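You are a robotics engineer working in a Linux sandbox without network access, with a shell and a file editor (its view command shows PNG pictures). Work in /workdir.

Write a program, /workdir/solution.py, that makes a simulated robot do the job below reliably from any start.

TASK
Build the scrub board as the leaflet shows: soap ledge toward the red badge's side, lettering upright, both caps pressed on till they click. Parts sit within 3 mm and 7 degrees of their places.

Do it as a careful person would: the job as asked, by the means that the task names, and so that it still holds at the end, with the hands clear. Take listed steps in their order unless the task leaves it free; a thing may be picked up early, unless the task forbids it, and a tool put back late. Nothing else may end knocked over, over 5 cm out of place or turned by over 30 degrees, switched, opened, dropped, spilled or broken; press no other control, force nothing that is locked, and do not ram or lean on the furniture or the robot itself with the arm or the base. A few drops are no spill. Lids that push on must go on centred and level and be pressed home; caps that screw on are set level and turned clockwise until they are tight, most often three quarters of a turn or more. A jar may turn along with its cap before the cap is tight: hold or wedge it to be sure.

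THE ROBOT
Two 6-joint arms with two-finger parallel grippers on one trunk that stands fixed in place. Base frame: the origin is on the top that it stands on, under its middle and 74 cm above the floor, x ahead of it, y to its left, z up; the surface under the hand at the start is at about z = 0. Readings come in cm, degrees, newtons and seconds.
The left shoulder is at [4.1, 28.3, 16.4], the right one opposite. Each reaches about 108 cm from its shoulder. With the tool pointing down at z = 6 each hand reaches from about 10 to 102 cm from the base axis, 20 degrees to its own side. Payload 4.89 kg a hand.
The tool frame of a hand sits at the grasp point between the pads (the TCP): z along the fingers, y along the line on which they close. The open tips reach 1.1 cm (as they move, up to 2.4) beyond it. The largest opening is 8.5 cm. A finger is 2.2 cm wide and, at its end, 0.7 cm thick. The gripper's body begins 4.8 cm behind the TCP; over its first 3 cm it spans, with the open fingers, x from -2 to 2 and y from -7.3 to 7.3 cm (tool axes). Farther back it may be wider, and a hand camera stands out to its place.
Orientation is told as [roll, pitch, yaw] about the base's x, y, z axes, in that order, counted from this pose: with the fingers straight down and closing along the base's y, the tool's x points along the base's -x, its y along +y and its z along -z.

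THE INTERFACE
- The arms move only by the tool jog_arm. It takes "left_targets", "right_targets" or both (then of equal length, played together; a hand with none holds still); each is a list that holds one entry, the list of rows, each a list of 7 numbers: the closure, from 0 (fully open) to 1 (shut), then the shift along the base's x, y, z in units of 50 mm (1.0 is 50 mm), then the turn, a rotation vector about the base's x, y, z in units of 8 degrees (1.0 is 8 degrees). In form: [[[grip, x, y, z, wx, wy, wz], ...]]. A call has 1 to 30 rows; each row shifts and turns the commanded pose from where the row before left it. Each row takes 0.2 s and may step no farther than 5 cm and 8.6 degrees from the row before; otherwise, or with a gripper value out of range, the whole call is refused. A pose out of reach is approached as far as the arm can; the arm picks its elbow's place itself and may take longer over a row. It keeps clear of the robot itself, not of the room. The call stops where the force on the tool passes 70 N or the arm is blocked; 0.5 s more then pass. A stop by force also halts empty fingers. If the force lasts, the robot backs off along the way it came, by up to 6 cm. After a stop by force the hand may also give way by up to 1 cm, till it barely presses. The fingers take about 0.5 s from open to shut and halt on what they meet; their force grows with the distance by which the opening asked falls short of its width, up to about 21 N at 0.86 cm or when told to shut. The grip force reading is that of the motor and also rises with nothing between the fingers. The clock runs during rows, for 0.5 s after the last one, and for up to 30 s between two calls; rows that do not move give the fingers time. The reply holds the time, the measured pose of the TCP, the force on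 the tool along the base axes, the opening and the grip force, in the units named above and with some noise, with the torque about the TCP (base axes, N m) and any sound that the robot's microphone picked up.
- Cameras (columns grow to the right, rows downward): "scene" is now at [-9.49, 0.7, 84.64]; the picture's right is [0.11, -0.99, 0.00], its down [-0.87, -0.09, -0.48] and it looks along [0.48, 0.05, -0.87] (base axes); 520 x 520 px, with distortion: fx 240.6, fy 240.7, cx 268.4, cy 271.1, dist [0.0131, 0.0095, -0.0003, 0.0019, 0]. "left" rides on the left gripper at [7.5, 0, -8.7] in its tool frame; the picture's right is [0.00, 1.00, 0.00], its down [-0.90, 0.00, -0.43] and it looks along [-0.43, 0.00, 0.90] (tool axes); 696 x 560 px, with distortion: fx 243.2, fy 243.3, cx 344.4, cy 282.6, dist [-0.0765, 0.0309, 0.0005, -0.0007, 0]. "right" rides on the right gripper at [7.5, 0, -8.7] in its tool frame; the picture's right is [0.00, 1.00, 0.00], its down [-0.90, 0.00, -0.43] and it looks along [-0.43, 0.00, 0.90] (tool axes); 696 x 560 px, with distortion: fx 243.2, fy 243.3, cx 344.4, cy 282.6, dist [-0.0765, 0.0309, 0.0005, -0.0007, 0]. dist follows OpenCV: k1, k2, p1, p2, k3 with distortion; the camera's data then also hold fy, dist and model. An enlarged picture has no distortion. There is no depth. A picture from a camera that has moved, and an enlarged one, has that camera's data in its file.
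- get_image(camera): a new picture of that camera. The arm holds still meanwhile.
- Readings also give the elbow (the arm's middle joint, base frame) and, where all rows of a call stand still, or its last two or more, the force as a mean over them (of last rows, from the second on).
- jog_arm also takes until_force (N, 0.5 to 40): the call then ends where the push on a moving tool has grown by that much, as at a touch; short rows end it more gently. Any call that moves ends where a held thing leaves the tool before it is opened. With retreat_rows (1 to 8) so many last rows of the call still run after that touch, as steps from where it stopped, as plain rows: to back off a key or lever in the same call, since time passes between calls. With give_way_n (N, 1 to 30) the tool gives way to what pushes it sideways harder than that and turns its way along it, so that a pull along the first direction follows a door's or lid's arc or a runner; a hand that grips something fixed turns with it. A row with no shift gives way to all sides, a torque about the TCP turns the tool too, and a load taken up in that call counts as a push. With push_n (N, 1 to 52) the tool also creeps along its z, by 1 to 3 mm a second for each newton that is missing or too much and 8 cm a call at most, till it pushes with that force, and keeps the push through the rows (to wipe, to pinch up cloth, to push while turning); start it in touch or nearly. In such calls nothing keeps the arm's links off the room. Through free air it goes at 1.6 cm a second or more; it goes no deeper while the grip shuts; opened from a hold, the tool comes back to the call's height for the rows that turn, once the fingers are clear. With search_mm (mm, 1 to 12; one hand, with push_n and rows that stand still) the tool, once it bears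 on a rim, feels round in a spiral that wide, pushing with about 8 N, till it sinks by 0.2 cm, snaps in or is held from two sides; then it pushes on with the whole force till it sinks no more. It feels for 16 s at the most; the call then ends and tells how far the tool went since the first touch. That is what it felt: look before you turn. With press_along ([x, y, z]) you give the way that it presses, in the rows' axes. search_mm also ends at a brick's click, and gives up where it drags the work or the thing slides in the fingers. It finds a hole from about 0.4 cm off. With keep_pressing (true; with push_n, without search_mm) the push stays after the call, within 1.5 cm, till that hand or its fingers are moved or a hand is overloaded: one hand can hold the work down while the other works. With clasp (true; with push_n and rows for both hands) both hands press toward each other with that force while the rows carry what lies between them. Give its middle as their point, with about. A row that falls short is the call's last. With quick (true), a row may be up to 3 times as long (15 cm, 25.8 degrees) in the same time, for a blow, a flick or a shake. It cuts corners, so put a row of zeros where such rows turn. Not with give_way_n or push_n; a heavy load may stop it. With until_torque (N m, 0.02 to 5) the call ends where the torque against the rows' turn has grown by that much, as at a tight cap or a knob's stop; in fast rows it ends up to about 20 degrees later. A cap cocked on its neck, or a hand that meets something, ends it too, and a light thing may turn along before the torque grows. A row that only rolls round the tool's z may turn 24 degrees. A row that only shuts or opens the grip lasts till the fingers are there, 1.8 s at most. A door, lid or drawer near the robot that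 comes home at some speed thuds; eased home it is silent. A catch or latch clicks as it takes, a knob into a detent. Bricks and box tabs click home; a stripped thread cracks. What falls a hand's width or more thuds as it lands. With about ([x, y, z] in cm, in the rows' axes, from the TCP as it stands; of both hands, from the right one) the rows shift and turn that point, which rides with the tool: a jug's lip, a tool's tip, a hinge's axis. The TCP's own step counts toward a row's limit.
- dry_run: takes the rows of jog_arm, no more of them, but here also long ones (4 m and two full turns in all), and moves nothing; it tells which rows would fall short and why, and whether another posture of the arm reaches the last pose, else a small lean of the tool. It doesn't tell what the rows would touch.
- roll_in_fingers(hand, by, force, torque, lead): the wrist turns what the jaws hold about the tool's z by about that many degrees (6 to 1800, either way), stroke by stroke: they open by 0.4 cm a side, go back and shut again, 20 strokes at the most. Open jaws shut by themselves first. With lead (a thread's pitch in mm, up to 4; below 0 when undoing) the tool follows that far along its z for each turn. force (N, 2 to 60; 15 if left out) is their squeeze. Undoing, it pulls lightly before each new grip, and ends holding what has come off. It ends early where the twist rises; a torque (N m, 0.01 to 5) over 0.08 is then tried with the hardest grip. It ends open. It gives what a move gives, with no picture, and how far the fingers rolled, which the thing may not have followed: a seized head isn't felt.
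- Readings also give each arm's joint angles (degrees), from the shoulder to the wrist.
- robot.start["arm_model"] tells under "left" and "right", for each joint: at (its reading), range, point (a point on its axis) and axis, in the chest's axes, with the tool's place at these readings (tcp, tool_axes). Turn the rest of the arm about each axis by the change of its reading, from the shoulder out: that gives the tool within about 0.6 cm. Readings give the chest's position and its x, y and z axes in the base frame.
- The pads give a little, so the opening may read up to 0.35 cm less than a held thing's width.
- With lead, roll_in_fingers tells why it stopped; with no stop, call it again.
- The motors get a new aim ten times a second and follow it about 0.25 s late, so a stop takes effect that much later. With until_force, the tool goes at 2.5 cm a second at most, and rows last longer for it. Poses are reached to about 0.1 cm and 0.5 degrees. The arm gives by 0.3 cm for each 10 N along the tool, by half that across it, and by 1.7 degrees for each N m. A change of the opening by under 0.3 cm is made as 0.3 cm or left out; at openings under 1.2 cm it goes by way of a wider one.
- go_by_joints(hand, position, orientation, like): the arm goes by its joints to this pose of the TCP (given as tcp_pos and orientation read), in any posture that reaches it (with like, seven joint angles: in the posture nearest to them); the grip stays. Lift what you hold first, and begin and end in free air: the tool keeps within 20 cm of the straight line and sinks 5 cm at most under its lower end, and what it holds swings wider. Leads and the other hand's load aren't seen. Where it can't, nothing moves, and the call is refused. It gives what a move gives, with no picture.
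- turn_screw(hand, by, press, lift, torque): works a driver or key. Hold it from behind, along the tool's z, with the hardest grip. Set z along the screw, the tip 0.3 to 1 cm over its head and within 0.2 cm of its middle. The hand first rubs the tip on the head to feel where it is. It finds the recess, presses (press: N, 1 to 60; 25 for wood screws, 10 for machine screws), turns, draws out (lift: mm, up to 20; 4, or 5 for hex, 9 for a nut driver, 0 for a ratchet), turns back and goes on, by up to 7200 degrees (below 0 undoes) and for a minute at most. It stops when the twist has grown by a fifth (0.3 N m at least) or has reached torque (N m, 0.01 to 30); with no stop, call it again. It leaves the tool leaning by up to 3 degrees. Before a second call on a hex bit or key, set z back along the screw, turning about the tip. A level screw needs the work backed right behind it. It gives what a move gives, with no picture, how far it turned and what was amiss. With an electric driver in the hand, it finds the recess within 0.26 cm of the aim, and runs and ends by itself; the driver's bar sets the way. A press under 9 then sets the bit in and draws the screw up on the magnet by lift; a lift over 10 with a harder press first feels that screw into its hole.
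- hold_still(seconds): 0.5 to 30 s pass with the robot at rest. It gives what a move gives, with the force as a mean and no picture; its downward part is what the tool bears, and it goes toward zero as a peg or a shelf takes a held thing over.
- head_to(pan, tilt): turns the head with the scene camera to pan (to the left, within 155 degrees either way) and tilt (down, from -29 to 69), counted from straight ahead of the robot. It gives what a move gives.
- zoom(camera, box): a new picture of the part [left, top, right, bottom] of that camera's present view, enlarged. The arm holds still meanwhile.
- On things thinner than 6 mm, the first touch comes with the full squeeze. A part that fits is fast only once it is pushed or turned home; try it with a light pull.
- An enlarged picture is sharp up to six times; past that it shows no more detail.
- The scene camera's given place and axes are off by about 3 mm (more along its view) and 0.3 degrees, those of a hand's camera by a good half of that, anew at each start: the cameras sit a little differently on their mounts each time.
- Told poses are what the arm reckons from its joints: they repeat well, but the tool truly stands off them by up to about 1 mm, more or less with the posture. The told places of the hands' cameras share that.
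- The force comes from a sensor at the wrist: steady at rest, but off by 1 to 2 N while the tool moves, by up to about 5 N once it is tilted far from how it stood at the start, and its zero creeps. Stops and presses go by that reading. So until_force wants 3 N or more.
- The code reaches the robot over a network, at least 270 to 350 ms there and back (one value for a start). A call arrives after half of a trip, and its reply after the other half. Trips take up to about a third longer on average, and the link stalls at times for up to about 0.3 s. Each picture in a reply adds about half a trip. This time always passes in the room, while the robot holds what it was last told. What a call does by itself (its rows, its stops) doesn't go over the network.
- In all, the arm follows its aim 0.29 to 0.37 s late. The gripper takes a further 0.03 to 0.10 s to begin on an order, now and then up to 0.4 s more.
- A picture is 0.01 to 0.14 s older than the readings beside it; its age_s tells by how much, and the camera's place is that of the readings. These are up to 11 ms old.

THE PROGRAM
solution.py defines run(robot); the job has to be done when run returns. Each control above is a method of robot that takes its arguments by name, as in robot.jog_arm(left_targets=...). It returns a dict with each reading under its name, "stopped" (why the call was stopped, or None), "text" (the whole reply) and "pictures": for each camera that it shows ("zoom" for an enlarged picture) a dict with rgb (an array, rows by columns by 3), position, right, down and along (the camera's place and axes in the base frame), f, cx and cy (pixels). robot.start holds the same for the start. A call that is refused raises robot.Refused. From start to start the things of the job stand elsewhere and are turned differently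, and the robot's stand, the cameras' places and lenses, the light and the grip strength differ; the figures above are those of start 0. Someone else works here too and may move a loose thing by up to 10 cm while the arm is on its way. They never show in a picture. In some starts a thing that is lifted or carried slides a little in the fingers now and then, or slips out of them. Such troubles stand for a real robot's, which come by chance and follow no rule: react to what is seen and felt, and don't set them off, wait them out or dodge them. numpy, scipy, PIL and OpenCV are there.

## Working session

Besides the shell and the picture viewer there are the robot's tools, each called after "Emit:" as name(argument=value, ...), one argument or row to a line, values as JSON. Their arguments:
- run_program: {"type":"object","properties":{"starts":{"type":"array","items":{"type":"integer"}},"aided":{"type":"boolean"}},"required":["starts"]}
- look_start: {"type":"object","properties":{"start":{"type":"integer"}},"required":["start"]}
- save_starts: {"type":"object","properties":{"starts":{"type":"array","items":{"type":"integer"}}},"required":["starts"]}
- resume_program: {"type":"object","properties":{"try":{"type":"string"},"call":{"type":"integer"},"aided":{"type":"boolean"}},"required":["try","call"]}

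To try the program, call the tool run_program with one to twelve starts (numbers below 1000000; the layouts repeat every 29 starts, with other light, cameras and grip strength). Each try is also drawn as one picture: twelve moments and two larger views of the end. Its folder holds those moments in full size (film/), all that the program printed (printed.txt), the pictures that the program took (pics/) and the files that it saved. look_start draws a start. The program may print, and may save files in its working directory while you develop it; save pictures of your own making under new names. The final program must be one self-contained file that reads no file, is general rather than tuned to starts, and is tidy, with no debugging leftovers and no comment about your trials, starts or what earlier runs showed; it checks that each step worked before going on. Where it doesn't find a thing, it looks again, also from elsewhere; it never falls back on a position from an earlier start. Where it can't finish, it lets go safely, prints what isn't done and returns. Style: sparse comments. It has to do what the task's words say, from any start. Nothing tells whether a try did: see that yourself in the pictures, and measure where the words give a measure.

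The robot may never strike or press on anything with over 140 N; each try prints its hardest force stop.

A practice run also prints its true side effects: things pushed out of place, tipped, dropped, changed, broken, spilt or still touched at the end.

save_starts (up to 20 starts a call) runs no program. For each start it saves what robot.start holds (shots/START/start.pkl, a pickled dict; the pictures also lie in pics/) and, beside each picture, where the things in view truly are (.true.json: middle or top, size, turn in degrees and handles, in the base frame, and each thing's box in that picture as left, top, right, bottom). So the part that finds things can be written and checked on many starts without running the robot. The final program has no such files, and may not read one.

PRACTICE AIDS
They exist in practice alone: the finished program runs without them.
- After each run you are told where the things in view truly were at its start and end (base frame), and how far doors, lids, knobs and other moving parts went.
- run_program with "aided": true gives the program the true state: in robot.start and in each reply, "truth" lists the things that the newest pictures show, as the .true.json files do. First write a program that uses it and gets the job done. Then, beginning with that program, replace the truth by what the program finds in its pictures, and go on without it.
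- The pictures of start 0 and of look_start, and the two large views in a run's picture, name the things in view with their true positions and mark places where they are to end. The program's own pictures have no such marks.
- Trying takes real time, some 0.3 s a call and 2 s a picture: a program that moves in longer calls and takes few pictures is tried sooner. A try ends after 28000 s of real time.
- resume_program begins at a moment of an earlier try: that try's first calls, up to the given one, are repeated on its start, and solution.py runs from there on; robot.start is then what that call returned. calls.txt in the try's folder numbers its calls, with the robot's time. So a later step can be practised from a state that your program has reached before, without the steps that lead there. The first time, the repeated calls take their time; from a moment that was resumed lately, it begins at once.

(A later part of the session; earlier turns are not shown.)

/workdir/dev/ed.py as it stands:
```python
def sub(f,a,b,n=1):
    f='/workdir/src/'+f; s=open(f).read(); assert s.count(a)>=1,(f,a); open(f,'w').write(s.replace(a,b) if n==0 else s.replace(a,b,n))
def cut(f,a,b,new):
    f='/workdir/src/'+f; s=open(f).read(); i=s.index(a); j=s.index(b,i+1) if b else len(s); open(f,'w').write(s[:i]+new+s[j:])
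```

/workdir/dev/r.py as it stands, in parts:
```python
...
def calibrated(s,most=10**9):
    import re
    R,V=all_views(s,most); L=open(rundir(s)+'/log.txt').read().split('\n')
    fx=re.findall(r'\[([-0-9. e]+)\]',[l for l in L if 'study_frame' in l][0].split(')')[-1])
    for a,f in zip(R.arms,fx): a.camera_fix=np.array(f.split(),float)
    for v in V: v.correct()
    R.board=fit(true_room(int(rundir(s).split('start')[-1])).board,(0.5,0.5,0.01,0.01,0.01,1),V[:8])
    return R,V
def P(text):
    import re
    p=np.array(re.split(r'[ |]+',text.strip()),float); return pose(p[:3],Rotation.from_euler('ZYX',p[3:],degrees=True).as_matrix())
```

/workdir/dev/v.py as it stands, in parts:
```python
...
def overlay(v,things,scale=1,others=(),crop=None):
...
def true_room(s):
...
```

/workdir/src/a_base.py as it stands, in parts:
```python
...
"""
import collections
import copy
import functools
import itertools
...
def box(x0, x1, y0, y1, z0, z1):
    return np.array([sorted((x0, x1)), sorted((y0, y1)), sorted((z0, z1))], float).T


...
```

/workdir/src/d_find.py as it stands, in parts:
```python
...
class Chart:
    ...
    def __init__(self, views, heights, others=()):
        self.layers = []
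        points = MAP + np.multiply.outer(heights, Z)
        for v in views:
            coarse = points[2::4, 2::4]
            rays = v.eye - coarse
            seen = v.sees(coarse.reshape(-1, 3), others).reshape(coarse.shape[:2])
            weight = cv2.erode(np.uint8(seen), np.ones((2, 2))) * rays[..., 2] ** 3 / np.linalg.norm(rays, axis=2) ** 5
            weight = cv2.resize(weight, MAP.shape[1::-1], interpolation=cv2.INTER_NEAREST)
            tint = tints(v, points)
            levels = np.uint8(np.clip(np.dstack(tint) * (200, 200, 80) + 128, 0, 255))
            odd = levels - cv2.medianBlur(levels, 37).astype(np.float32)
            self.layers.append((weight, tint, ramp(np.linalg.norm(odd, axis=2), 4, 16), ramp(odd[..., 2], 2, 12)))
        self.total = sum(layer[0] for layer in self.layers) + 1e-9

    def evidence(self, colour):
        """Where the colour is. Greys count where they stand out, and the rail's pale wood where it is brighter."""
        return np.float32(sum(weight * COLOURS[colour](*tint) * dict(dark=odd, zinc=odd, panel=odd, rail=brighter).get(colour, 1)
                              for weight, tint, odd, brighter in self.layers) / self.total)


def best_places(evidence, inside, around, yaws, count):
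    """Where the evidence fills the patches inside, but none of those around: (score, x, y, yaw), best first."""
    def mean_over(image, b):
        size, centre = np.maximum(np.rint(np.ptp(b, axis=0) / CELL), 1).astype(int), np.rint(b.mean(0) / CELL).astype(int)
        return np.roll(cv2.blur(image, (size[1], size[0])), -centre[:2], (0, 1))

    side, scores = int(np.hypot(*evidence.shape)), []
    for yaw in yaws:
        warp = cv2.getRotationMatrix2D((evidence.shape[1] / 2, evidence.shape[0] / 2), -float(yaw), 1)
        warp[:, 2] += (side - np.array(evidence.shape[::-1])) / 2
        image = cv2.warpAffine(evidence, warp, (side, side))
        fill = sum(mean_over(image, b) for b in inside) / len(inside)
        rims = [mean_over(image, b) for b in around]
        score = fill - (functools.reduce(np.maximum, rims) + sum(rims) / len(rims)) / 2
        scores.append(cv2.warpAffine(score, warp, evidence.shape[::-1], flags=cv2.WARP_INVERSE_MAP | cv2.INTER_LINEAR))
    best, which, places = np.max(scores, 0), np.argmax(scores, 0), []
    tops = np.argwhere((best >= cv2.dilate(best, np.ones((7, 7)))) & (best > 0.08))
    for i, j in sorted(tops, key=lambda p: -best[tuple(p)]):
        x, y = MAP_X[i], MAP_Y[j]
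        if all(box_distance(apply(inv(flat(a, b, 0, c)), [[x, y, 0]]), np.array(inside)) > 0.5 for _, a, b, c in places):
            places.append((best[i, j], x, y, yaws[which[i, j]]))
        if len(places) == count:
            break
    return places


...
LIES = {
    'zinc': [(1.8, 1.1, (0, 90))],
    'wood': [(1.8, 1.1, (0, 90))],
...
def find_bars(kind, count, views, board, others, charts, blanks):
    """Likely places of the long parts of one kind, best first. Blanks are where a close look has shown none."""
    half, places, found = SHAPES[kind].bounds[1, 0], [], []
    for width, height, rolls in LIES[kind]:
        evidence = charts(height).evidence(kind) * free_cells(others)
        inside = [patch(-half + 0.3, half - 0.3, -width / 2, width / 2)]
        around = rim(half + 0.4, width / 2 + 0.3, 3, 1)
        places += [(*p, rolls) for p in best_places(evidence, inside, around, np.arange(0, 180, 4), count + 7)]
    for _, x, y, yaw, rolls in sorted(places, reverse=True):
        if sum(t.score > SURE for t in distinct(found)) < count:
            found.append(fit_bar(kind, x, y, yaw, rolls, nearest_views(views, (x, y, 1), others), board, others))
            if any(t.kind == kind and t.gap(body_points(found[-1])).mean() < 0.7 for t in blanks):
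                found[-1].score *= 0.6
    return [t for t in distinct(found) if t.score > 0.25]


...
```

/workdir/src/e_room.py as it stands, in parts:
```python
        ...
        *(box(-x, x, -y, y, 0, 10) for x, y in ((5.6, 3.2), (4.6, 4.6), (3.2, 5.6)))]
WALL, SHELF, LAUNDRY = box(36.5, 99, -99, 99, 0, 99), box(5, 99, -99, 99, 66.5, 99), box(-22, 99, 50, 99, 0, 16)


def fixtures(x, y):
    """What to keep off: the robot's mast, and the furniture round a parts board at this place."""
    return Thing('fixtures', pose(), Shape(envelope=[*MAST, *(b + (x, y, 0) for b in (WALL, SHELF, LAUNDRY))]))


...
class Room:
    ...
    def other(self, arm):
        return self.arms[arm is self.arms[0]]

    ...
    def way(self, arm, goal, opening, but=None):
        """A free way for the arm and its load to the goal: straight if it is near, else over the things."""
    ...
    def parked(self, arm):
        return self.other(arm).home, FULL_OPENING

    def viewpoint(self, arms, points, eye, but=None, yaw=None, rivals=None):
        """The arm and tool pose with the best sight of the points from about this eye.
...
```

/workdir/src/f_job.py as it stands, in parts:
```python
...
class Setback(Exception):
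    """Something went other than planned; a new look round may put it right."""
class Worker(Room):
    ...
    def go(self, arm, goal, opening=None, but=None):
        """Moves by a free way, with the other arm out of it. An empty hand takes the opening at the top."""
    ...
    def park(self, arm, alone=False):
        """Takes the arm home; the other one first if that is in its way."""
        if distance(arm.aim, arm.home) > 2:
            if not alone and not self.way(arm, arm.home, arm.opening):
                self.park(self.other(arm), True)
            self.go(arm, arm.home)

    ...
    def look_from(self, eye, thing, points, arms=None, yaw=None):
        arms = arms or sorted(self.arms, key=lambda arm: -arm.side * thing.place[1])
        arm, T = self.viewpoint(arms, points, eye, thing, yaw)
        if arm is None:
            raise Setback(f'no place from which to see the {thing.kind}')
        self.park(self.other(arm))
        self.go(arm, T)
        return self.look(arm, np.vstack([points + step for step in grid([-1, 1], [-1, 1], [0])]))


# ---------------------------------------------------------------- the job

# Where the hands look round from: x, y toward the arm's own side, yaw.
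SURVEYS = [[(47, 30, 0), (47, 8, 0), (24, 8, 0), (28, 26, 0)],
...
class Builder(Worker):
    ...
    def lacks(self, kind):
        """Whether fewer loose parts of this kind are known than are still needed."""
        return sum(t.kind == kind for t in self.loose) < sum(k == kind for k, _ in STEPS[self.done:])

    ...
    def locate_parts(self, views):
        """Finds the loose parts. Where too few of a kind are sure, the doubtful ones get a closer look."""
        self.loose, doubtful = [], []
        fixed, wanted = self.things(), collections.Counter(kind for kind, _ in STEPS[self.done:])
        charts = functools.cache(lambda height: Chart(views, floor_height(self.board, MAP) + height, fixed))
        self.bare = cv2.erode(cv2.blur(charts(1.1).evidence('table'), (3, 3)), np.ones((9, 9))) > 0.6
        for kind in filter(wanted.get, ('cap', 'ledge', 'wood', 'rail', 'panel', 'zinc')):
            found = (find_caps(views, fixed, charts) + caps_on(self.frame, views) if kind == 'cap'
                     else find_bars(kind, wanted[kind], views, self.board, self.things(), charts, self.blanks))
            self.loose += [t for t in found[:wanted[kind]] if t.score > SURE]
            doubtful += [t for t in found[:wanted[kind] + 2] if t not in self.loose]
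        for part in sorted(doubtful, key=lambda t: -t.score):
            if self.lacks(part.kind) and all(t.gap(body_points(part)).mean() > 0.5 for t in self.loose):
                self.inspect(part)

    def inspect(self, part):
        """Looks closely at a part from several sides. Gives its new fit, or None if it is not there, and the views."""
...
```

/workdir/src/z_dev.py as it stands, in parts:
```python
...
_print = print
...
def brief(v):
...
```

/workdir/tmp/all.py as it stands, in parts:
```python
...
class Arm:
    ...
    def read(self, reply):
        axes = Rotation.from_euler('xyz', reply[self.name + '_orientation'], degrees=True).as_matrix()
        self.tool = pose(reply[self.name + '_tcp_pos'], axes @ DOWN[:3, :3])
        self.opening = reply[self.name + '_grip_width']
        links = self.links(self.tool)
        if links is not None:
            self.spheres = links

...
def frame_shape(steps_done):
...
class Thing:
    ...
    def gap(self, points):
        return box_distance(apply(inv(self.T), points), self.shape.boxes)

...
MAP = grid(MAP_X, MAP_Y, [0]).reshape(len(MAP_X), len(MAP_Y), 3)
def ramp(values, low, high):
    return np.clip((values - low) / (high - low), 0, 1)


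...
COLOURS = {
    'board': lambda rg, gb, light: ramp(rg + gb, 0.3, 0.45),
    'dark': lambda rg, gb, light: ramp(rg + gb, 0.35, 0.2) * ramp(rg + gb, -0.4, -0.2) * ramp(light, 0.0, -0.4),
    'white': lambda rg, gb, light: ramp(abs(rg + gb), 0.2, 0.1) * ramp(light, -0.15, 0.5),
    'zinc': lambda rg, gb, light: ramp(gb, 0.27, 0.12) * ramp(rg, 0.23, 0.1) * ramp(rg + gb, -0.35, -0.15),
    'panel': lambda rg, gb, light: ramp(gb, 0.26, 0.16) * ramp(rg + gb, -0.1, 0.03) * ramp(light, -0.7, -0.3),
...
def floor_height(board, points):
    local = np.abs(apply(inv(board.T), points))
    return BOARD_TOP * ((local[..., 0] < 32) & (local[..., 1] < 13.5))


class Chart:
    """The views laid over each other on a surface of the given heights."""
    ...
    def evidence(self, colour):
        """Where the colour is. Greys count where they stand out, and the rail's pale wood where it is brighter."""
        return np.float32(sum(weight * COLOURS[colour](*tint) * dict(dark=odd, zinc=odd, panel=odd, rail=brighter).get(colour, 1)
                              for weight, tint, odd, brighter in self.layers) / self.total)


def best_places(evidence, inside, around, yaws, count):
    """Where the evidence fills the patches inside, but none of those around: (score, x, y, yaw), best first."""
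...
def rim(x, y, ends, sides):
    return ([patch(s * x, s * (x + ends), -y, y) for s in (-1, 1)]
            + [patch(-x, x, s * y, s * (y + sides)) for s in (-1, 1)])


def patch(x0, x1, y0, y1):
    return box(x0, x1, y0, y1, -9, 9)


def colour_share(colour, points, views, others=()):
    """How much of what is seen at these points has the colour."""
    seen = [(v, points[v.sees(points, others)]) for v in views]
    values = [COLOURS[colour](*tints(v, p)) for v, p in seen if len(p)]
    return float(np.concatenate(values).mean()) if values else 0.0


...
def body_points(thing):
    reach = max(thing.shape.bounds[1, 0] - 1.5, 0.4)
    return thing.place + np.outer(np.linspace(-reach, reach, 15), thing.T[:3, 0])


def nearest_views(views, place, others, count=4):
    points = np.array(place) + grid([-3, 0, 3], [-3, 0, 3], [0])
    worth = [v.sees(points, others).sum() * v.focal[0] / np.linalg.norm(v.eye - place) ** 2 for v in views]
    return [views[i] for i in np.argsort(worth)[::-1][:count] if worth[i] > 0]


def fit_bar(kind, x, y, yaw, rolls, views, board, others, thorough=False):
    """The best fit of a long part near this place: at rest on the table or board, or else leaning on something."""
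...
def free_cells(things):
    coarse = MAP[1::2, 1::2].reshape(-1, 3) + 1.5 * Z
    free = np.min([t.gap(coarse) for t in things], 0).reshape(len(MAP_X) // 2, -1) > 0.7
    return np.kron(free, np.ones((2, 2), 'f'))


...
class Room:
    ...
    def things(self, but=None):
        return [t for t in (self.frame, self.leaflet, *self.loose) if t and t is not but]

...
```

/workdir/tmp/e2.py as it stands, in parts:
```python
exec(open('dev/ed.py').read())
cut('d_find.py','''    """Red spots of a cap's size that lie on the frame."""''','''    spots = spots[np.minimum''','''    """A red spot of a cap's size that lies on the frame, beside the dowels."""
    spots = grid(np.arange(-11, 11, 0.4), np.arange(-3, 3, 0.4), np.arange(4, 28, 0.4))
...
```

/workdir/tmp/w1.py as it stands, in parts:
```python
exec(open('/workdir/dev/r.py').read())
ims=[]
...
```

View /workdir/tmp/a.png

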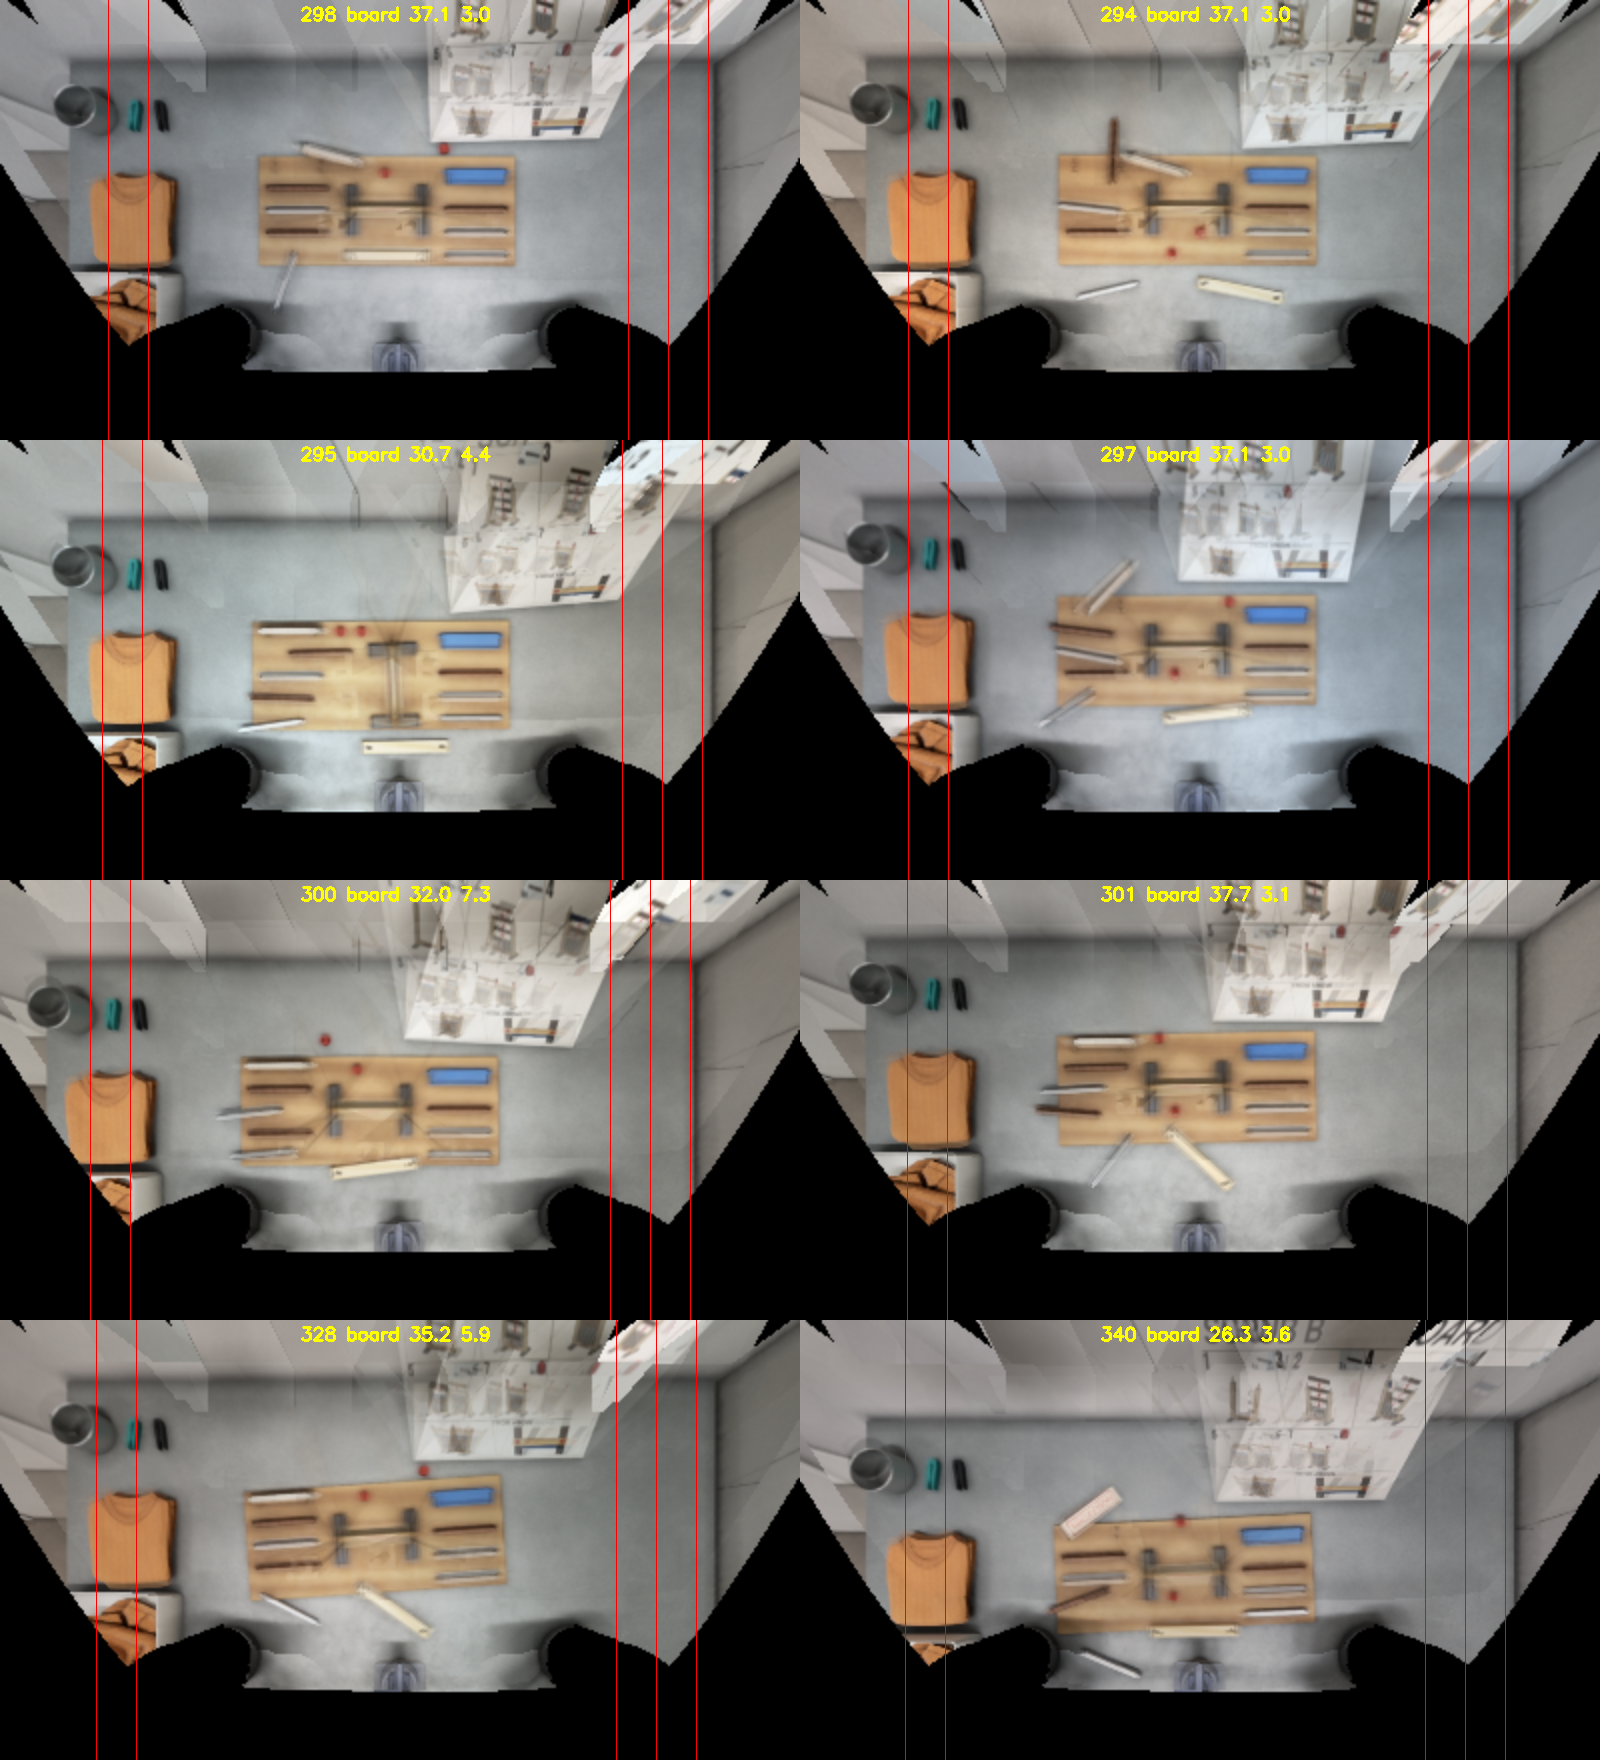

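```bash
cd /workdir && cat > tmp/z1.py <<'E'
exec(open('/workdir/dev/r.py').read())
R,V=calibrated(298,78)
views=V[60:76]
R.frame=Thing('frame',P('36.98 2.97 0.96|-90.0 -0.1 -0.2'),frame_shape(3)); R.leaflet=Thing('leaflet',P('54.59 -28.77 0.38|-88.5 -0.3 -29.9'))
fixed=R.things()
ch=Chart(views,floor_height(R.board,MAP)+1.1,fixed)
ev=ch.evidence('zinc')*free_cells(fixed)
half=8;width=1.8
pl=best_places(ev,[patch(-half+0.3,half-0.3,-width/2,width/2)],rim(half+0.4,width/2+0.3,3,1),np.arange(0,180,4),12)
for p in pl:
    nv=nearest_views(views,(p[1],p[2],1),fixed)
    t=fit_bar('zinc',*p[1:],(0,90),nv,R.board,fixed)
    _print(np.round(p,2),brief(t),brief(nv),'%.2f'%colour_share('zinc',body_points(t),nv,fixed))
nv=nearest_views(views,(18.8,19.9,1),fixed)
t=fit_bar('zinc',18.8,19.9,-47,(0,90),nv,R.board,fixed); _print(brief(t),colour_share('zinc',body_points(t),nv,fixed))
t=fit_bar('zinc',18.8,19.9,-47,(0,90),nv,R.board,fixed,True); _print(brief(t))
ims=[cv2.resize(overlay(v,[t],4,crop=30),(450,450))[...,::-1] for v in nv]
e=cv2.resize(np.uint8(255*ev[::-1,::-1]),None,fx=2,fy=2)
e=cv2.cvtColor(e,8); e=np.pad(e,((0,0),(0,1800-e.shape[1]),(0,0)))
cv2.imwrite('tmp/a.png',np.vstack([e,np.hstack(ims)]))
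E
python3 tmp/z1.py
```

```text
[ 0.42 25.5   5.75 84.  ] zinc 0.25 (25.56 6.31 1.57|83.0 0.0 90.0) [view65, view62, view61, view70] 0.96
[  0.41   6.75 -35.25 160.  ] zinc 0.23 (7.27 -35.20 0.98|160.2 -0.0 0.1) [view74, view70, view73, view62] 1.00
[ 0.39 51.25 16.75 68.  ] zinc 0.39 (51.20 16.68 1.28|69.9 4.4 101.4) [view64, view61, view60, view65] 0.94
[ 0.39  8.    1.5  96.  ] zinc 0.14 (8.80 2.13 1.01|91.2 0.0 0.2) [view62, view66, view70, view74] 1.00
[  0.38  13.    46.25 100.  ] zinc 0.26 (13.04 45.56 0.58|98.2 -0.0 90.0) [view67, view63, view65, view66] 1.00
[  0.38  61.5  -51.5  176.  ] zinc 0.26 (62.51 -50.68 1.00|174.1 0.0 0.1) [view75, view68, view72, view69] 1.00
[  0.37  53.5  -41.   100.  ] zinc 0.28 (54.35 -40.75 0.98|98.4 -0.0 0.0) [view68, view75, view72, view69] 1.00
[  0.36   4.5   33.5  144.  ] zinc 0.20 (4.36 33.69 1.00|142.6 -0.0 -0.1) [view62, view66, view65, view70] 1.00
[  0.33  53.25 -21.25  92.  ] zinc 0.36 (53.69 -20.53 -0.08|91.1 1.0 -2.4) [view72, view68, view69, view73] 1.00
[  0.32  24.5   11.75 108.  ] zinc 0.33 (24.40 11.18 1.89|110.3 -0.0 -0.0) [view65, view62, view63, view66] 0.79
[ 0.32  9.   35.5  32.  ] zinc 0.30 (8.79 35.25 0.97|31.9 -0.1 -0.0) [view66, view62, view63, view65] 1.00
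[  0.32  12.75 -40.25 112.  ] zinc 0.26 (12.71 -40.40 1.02|113.8 -0.0 0.1) [view75, view71, view73, view70] 1.00
zinc 0.71 (18.74 19.90 1.11|-47.2 -3.6 92.4) 1.0
zinc 0.71 (18.74 19.90 1.11|-47.2 -3.6 92.4)
```

View /workdir/tmp/a.png

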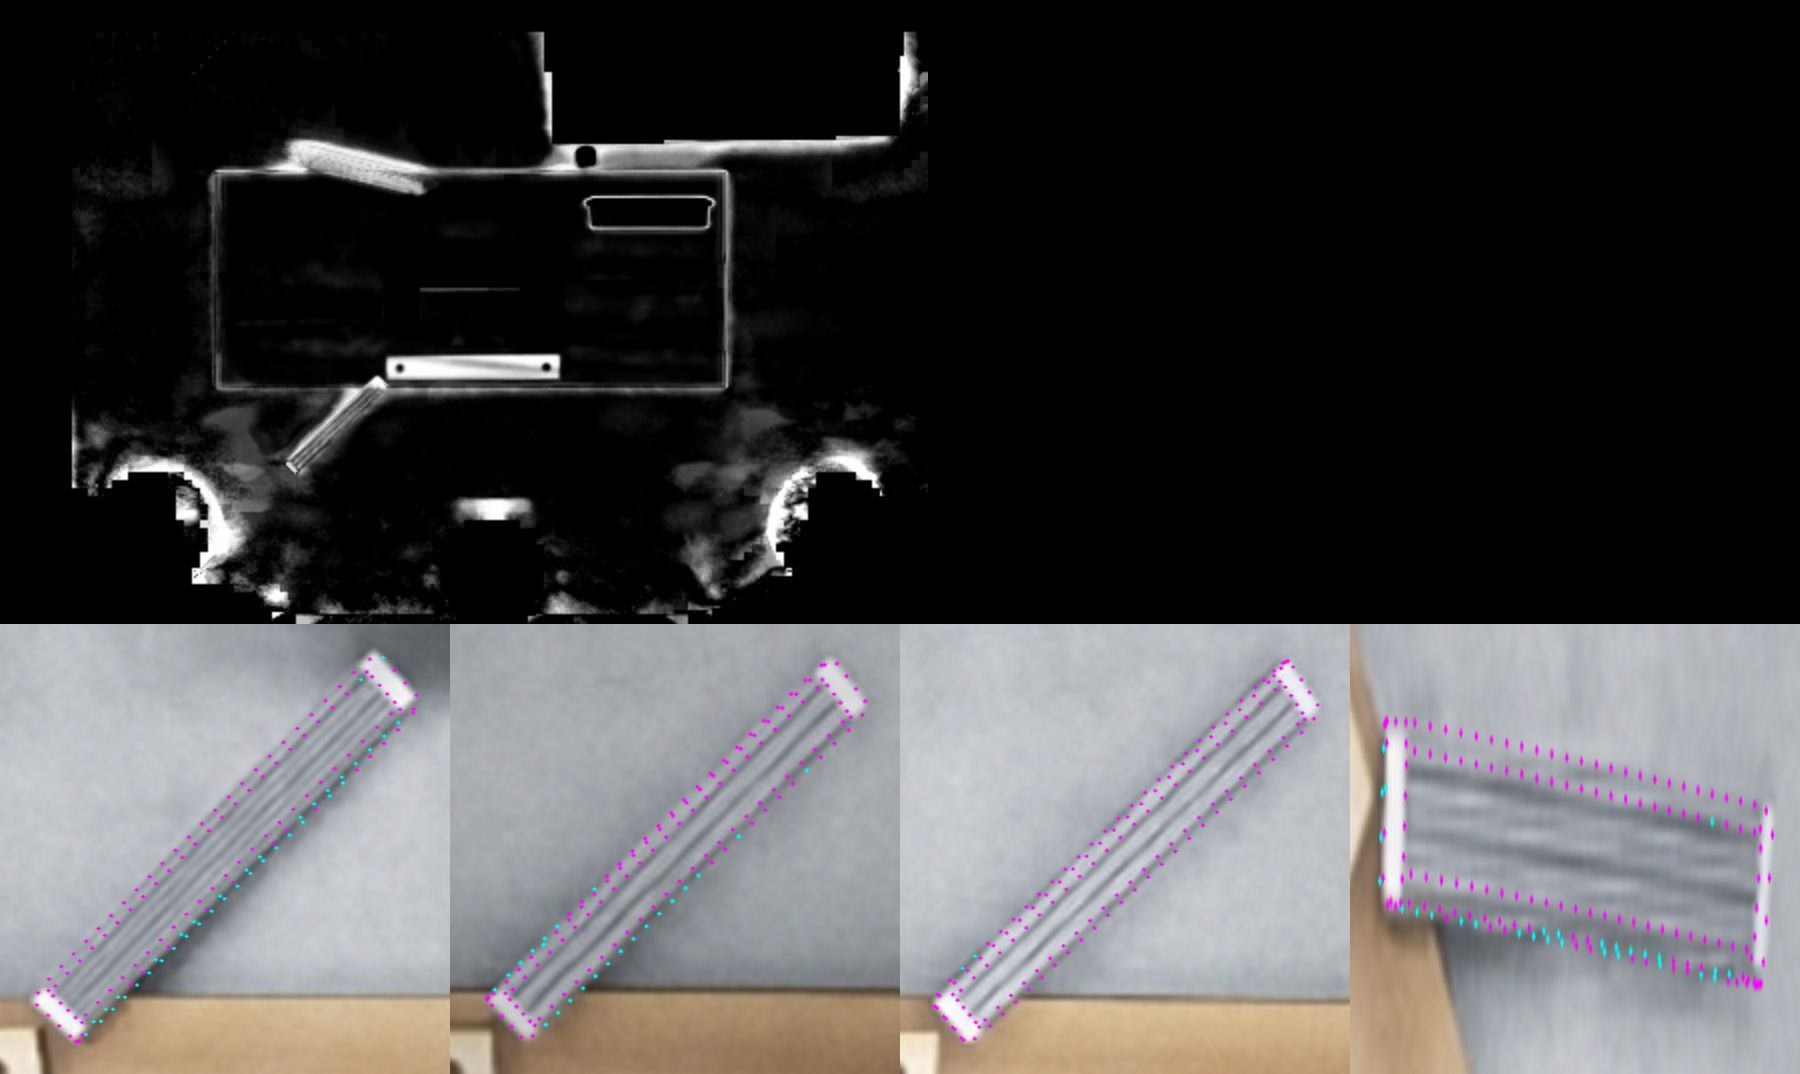

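```bash
cd /workdir && cat dev/bench.py; cat > tmp/z2.py <<'E'
exec(open('/workdir/dev/r.py').read())
out=[]
for s,rng in ((298,(60,76)),(294,(0,8)),(301,(0,8)),(297,(0,8))):
    R,V=calibrated(s,rng[1]); views=V[rng[0]:rng[1]]
    TR=true_room(s); fixed=[TR.frame,TR.leaflet]
    ch=Chart(views,floor_height(R.board,MAP)+1.1,fixed)
    ev=0
    for weight,tint,odd,br in ch.layers:
        l=np.float32(tint[2]); fine=cv2.blur(np.abs(l-cv2.GaussianBlur(l,(0,0),1.5)),(3,3))
        ev=ev+weight*COLOURS['zinc'](*tint)*ramp(fine,0.01,0.035)
    ev=np.float32(ev/ch.total)*free_cells(fixed)
    pl=best_places(ev,[patch(-7.7,7.7,-0.9,0.9)],rim(8.4,1.2,3,1),np.arange(0,180,4),8)
    _print(s,np.round(pl,2).tolist())
    out.append(cv2.resize(np.uint8(255*ev[::-1,::-1]),None,fx=1.8,fy=1.8))
cv2.imwrite('tmp/a.png',np.vstack([np.hstack(out[:2]),np.hstack(out[2:])]))
E
python3 tmp/z2.py
```

```text
exec(open('/workdir/dev/r.py').read())
def dataset(d):
    s=int(d.split('start')[-1]); ex=[]
    if os.path.exists(d+'/survey.pkl'):
        B=Builder(type('R',(),dict(start=pickle.load(open(f'/workdir/shots/{s%29}/start.pkl','rb')))))
        V=[]
        for o in pickle.load(open(d+'/survey.pkl','rb')):
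            a=B.arms[o['hand']=='right']; b=B.other(a); a.tool=o['tool']; b.tool=o['other']; b.spheres=b.links(b.tool); V.append(B.view(a,a.tool,o['pic'])); ex+=o['truth'] or []
        for a in B.arms: a.grey=table_colour([v for v in V if v.arm is a])
    else:
        R,V=all_views(d,8); B=Builder(type('R',(),dict(start=pickle.load(open(f'/workdir/shots/{s%29}/start.pkl','rb'))))); 
    f=f'/workdir/tmp/truth{s%29}.json'
    return s,B,V,truth_of(s,ex+(json.load(open(f)) if os.path.exists(f) else []))
def one(d):
    s,B,V,tr=dataset(d); t0=time.time()
    B.board=find_board(V); B.frame=find_frame(frame_shape(0),V,B.board); B.leaflet=find_leaflet(V,B.board)
    if B.leaflet.score<0.5: B.leaflet=None
    sure,doubted=[],[]
    def fake(part):
        t=min((t for t in tr if t['kind']==part.kind),key=lambda t:np.linalg.norm(part.place-t['centre']),default=None)
        ok=t is not None and np.linalg.norm(part.place-t['centre'])<1.5
        doubted.append('%s%.2f%s'%(part.kind,part.score,'+' if ok else '-(%d,%d)'%tuple(part.place[:2])))
        B.loose=[o for o in B.loose if o is not part]+([part] if ok else [])
        return (part if ok else None),[]
    B.inspect=fake
    B.blanks=[]; B.locate_parts(V)
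    out=[]
    for t in tr:
        if t['kind'] in LIES or t['kind']=='cap':
            e=min([np.linalg.norm(p.place-t['centre']) for p in B.loose if p.kind==t['kind']],default=99)
            if e>(0.9 if t['kind']=='cap' else 0.4): out.append('MISS %s(%d,%d) %.1f'%(t['kind'],*t['centre'][:2],e))
    for p in B.loose:
        if min([np.linalg.norm(p.place-t['centre']) for t in tr if t['kind']==p.kind],default=99)>1.5: out.append('EXTRA %s%.2f(%d,%d)'%(p.kind,p.score,*p.place[:2]))
    return '%d(%d) b%.2f f%.2f l%.2f n%d %s %s %ds'%(s,s%29,B.board.score,B.frame.score,B.leaflet.score if B.leaflet else 0,len(B.loose),' '.join(out),' '.join(doubted),time.time()-t0)
if __name__=='__main__':
    import multiprocessing as mp
    ds=[d for a in sys.argv[1:] for d in sorted(glob.glob('/workdir/runs/'+a))]
    with mp.Pool(2) as p:
        for r in p.imap(one,ds): _print(r)
298 [[0.52, 18.25, 20.5, 136.0], [0.41, 6.0, 34.25, 164.0], [0.4, 51.5, 17.25, 64.0], [0.4, 8.25, 35.25, 8.0], [0.39, 54.25, -43.5, 84.0], [0.38, 13.5, -42.5, 72.0], [0.35, -4.75, 16.5, 96.0], [0.34, -5.0, -14.5, 84.0]]
294 [[0.83, 37.5, 28.0, 84.0], [0.71, 26.25, -19.5, 92.0], [0.69, 31.75, -19.25, 88.0], [0.67, 17.25, 22.5, 100.0], [0.51, 18.0, -14.25, 72.0], [0.45, 16.5, -5.75, 72.0], [0.44, 52.75, -17.75, 96.0], [0.43, 52.75, -26.75, 84.0]]
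301 [[0.74, 27.25, -19.75, 92.0], [0.74, 32.75, -19.5, 92.0], [0.74, 37.25, 31.5, 92.0], [0.67, 19.25, 22.25, 140.0], [0.61, 18.75, -4.0, 44.0], [0.45, 11.75, 37.25, 40.0], [0.44, 7.5, -33.75, 12.0], [0.4, 18.0, 0.0, 52.0]]
297 [[0.84, 36.0, 27.75, 80.0], [0.76, 31.75, -19.25, 88.0], [0.75, 22.5, 33.25, 124.0], [0.74, 26.0, -19.25, 92.0], [0.44, 12.25, 36.5, 24.0], [0.44, 19.25, 2.25, 88.0], [0.43, 53.5, -29.0, 84.0], [0.42, 7.5, -33.75, 12.0]]
```

View /workdir/tmp/a.png

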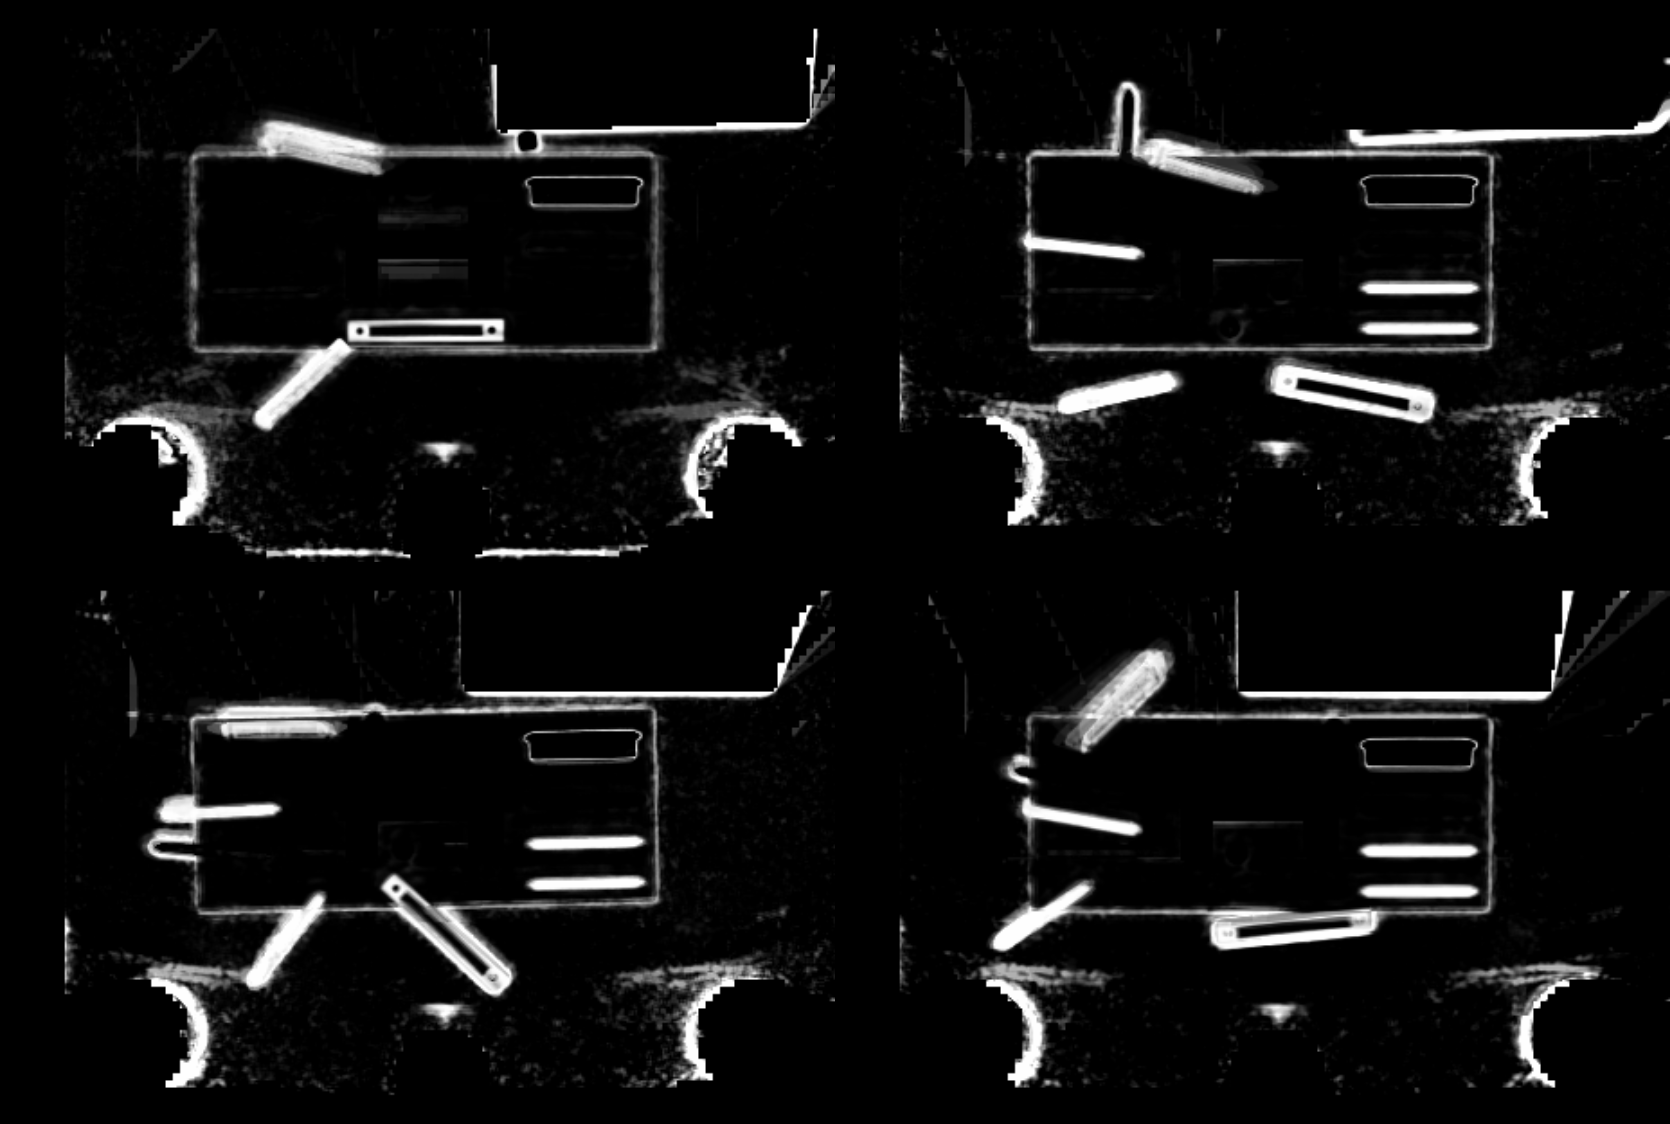

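```bash
cd /workdir && cat dev/ed.py && python3 - <<'E'
exec(open('dev/ed.py').read())
sub('d_find.py',"""            self.layers.append((weight, tint, ramp(np.linalg.norm(odd, axis=2), 4, 16), ramp(odd[..., 2], 2, 12)))
""","""            ribs = cv2.blur(np.abs(tint[2] - cv2.GaussianBlur(tint[2], (0, 0), 1.5)), (3, 3))
            standing_out = ramp(np.linalg.norm(odd, axis=2), 4, 16)
            self.layers.append((weight, tint, dict(dark=standing_out, panel=standing_out, rail=ramp(odd[..., 2], 2, 12),
                                                   zinc=ramp(ribs, 0.01, 0.035))))
""")
cut('d_find.py','''        """Where the colour is. Greys''','\n\ndef best_places','''        """Where the colour is. Greys count where they stand out or are ribbed, and pale wood where it is brighter."""
        return np.float32(sum(weight * COLOURS[colour](*tint) * cues.get(colour, 1)
                              for weight, tint, cues in self.layers) / self.total)
''')
sub('d_find.py',"'zinc': [(1.8, 1.1, (0, 90))],","'zinc': [(1.8, 1.1, (0,)), (2.6, 1.1, (90,))],")
sub('d_find.py',"count + 7)]","count + 9)]")
sub('e_room.py',"""WALL, SHELF, LAUNDRY = box(36.5, 99, -99, 99, 0, 99), box(5, 99, -99, 99, 66.5, 99), box(-22, 99, 50, 99, 0, 16)
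""","""WALLS = [box(36.5, 99, -99, 99, 0, 99), box(-99, 99, -140, -77, 0, 99), box(-99, 99, 80, 140, 0, 99)]
SHELF, LAUNDRY = box(5, 99, -99, 99, 66.5, 99), box(-22, 99, 50, 99, 0, 16)
""")
sub('e_room.py',"(WALL, SHELF, LAUNDRY)","(*WALLS, SHELF, LAUNDRY)")
sub('f_job.py',"""        if arm is None:
            raise Setback(f'no place from which to see the {thing.kind}')
        self.park(self.other(arm))
        self.go(arm, T)
""","""        if arm:
            self.park(self.other(arm))
        if arm and not self.way(arm, T, arm.opening):
            arm, T = self.viewpoint([arm], points, eye, thing, yaw, [self.parked(arm)])
        if arm is None:
            raise Setback(f'no place from which to see the {thing.kind}')
        self.go(arm, T)
""")
sub('f_job.py',"""            if self.lacks(part.kind) and all(t.gap(body_points(part)).mean() > 0.5 for t in self.loose):
                self.inspect(part)
""","""            if self.lacks(part.kind) and self.has_room_for(part):
                with contextlib.suppress(Setback):
                    self.inspect(part)

    def has_room_for(self, part):
        points = body_points(part)
        return (all(t.gap(points).mean() > 0.5 for t in self.loose)
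                and all(t.gap(points).min() > -0.3 for t in (self.fixtures, self.leaflet) if t)
                and all(np.linalg.norm((points - arm.base)[:, :2], axis=1).min() > 7 for arm in self.arms))
""")
sub('a_base.py',"import collections\n","import collections\nimport contextlib\n")
E
./build.sh && time python3 dev/bench.py '021*' '020*' '019*' '017*' '009*'
```

```text
def sub(f,a,b,n=1):
    f='/workdir/src/'+f; s=open(f).read(); assert s.count(a)>=1,(f,a); open(f,'w').write(s.replace(a,b) if n==0 else s.replace(a,b,n))
def cut(f,a,b,new):
    f='/workdir/src/'+f; s=open(f).read(); i=s.index(a); j=s.index(b,i+1) if b else len(s); open(f,'w').write(s[:i]+new+s[j:])
1851 solution.py
294(4) b0.51 f0.57 l0.68 n12 MISS ledge(45,-19) 0.8 MISS rail(17,-10) 0.5 wood0.62+ 13s
295(5) b0.62 f0.72 l0.87 n12 MISS zinc(18,31) 0.6 zinc0.58+ 17s
297(7) b0.43 f0.56 l0.75 n12 MISS zinc(23,32) 0.6 MISS zinc(36,27) 0.5 MISS wood(37,-19) 0.4 zinc0.62+ panel0.60+ rail0.58+ wood0.54+ wood0.53+ 22s
298(8) b0.60 f0.63 l0.84 n11 MISS wood(37,-19) 0.5 MISS panel(50,16) 99.0 rail0.59+ panel0.48-(31,-19) 21s
300(10) b0.60 f0.58 l0.64 n12 MISS wood(32,-14) 0.5 MISS ledge(40,-14) 0.5 zinc0.60+ panel0.57+ rail0.55+ 24s
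301(11) b0.49 f0.75 l0.77 n12 MISS wood(38,-19) 0.6  14s
328(9) b0.64 f0.68 l0.89 n12 MISS wood(37,-16) 0.4 wood0.62+ 16s
340(21) b0.55 f0.58 l0.73 n12  wood0.61+ panel0.60+ rail0.60+ wood0.59+ zinc0.54+ zinc0.41+ 25s
290(0) b0.53 f0.64 l0.74 n12  zinc0.61+ 18s
291(1) b0.67 f0.74 l0.79 n12 MISS zinc(31,-9) 0.4 MISS zinc(26,-9) 0.4  17s
293(3) b0.61 f0.65 l0.72 n12   15s
296(6) b0.60 f0.76 l0.87 n12 MISS zinc(32,25) 0.4 MISS ledge(40,-19) 0.4  16s
299(9) b0.68 f0.70 l0.90 n12   16s
303(13) b0.58 f0.73 l0.85 n12 MISS zinc(19,24) 0.4 MISS wood(37,-14) 0.5 panel0.61+ 19s
311(21) b0.56 f0.57 l0.74 n12 MISS zinc(25,25) 0.5 MISS wood(19,29) 0.5 MISS wood(27,-18) 0.4 MISS wood(30,26) 0.4 MISS rail(12,1) 0.5 panel0.61+ wood0.60+ rail0.52+ zinc0.51+ zinc0.43+ 26s
314(24) b0.60 f0.52 l0.68 n12 MISS rail(11,-5) 0.5 wood0.58+ zinc0.57+ wood0.57+ rail0.54+ 22s
205(2) b0.54 f0.54 l0.67 n12 MISS zinc(31,-14) 0.5 MISS zinc(26,-14) 0.5 MISS wood(30,38) 0.5 MISS wood(37,-14) 0.7 MISS ledge(45,-14) 0.6 panel0.62+ wood0.60+ wood0.59+ rail0.59+ zinc0.52+ 26s
215(12) b0.55 f0.64 l0.81 n12  wood0.59+ zinc0.55+ 21s
235(3) b0.54 f0.68 l0.72 n12 MISS rail(15,-6) 0.5 rail0.62+ wood0.61+ 19s
244(12) b0.60 f0.67 l0.84 n12 MISS zinc(30,-17) 0.4 MISS zinc(25,-17) 0.4 MISS ledge(44,-18) 0.5 MISS rail(17,1) 0.5 zinc0.57+ 18s
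251(19) b0.57 f0.62 l0.83 n12  zinc0.60+ 18s
252(20) b0.76 f0.72 l0.84 n12  panel0.59+ wood0.58+ 19s
253(21) b0.63 f0.65 l0.90 n11 MISS zinc(4,21) 21.6 MISS panel(41,26) 0.4 wood0.60+ panel0.59+ 26s
256(24) b0.55 f0.57 l0.75 n12 MISS zinc(32,30) 0.4 MISS wood(32,-14) 0.6 wood0.62+ rail0.60+ zinc0.55+ 22s
203(0) b0.54 f0.61 l0.67 n12 MISS zinc(31,-19) 0.5 MISS zinc(26,-19) 0.5 MISS wood(37,-19) 0.7 MISS rail(19,-1) 0.4  16s
204(1) b0.67 f0.73 l0.86 n12   15s
205(2) b0.54 f0.55 l0.67 n12 MISS zinc(31,-14) 0.5 MISS zinc(26,-14) 0.5 MISS wood(30,38) 0.5 MISS wood(37,-14) 0.7 wood0.59+ rail0.58+ wood0.53+ zinc0.52+ 25s
206(3) b0.58 f0.67 l0.79 n12   16s
208(5) b0.66 f0.75 l0.84 n12 MISS zinc(18,31) 0.6 zinc0.61+ wood0.60+ 20s
211(8) b0.59 f0.65 l0.79 n12 MISS zinc(31,-19) 0.4 MISS zinc(26,-19) 0.4 MISS wood(37,-19) 0.6 MISS rail(26,3) 0.4 rail0.61+ wood0.55+ 18s
215(12) b0.56 f0.65 l0.80 n12 MISS zinc(36,26) 0.5 wood0.60+ zinc0.55+ 22s
231(28) b0.68 f0.72 l0.86 n12 MISS wood(37,-19) 0.4  16s
100(13) b0.72 f0.74 l0.90 n12 MISS panel(55,10) 0.4 panel0.60+ 17s
101(14) b0.62 f0.72 l0.84 n12   13s
102(15) b0.68 f0.76 l0.86 n12  wood0.62+ 15s
103(16) b0.59 f0.68 l0.81 n12  panel0.60+ zinc0.58+ wood0.55+ 24s
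104(17) b0.63 f0.73 l0.88 n12   12s
105(18) b0.59 f0.70 l0.77 n12 MISS ledge(40,-14) 0.4 zinc0.61+ zinc0.60+ wood0.58+ 17s
106(19) b0.49 f0.67 l0.70 n12 MISS zinc(19,21) 0.6 MISS zinc(37,25) 0.4 panel0.62+ wood0.55+ 18s
107(20) b0.78 f0.80 l0.87 n12   13s
108(21) b0.55 f0.66 l0.00 n11 MISS zinc(4,21) 21.4 zinc0.59+ panel0.58+ zinc0.42-(44,-37) 18s
109(22) b0.66 f0.71 l0.81 n12  wood0.60+ 14s
110(23) b0.57 f0.64 l0.68 n12 MISS wood(26,30) 0.4 MISS wood(38,33) 0.4 rail0.60+ ledge0.59+ zinc0.57+ zinc0.53+ zinc0.52+ wood0.50+ 21s
111(24) b0.55 f0.56 l0.66 n12 MISS zinc(15,27) 0.5 MISS ledge(40,-14) 0.7 MISS rail(11,-5) 0.4 wood0.62+ zinc0.62+ rail0.61+ wood0.59+ zinc0.58+ zinc0.53+ wood0.47+ 16s
real	7m6.502s
user	13m47.638s
sys	0m10.173s
```

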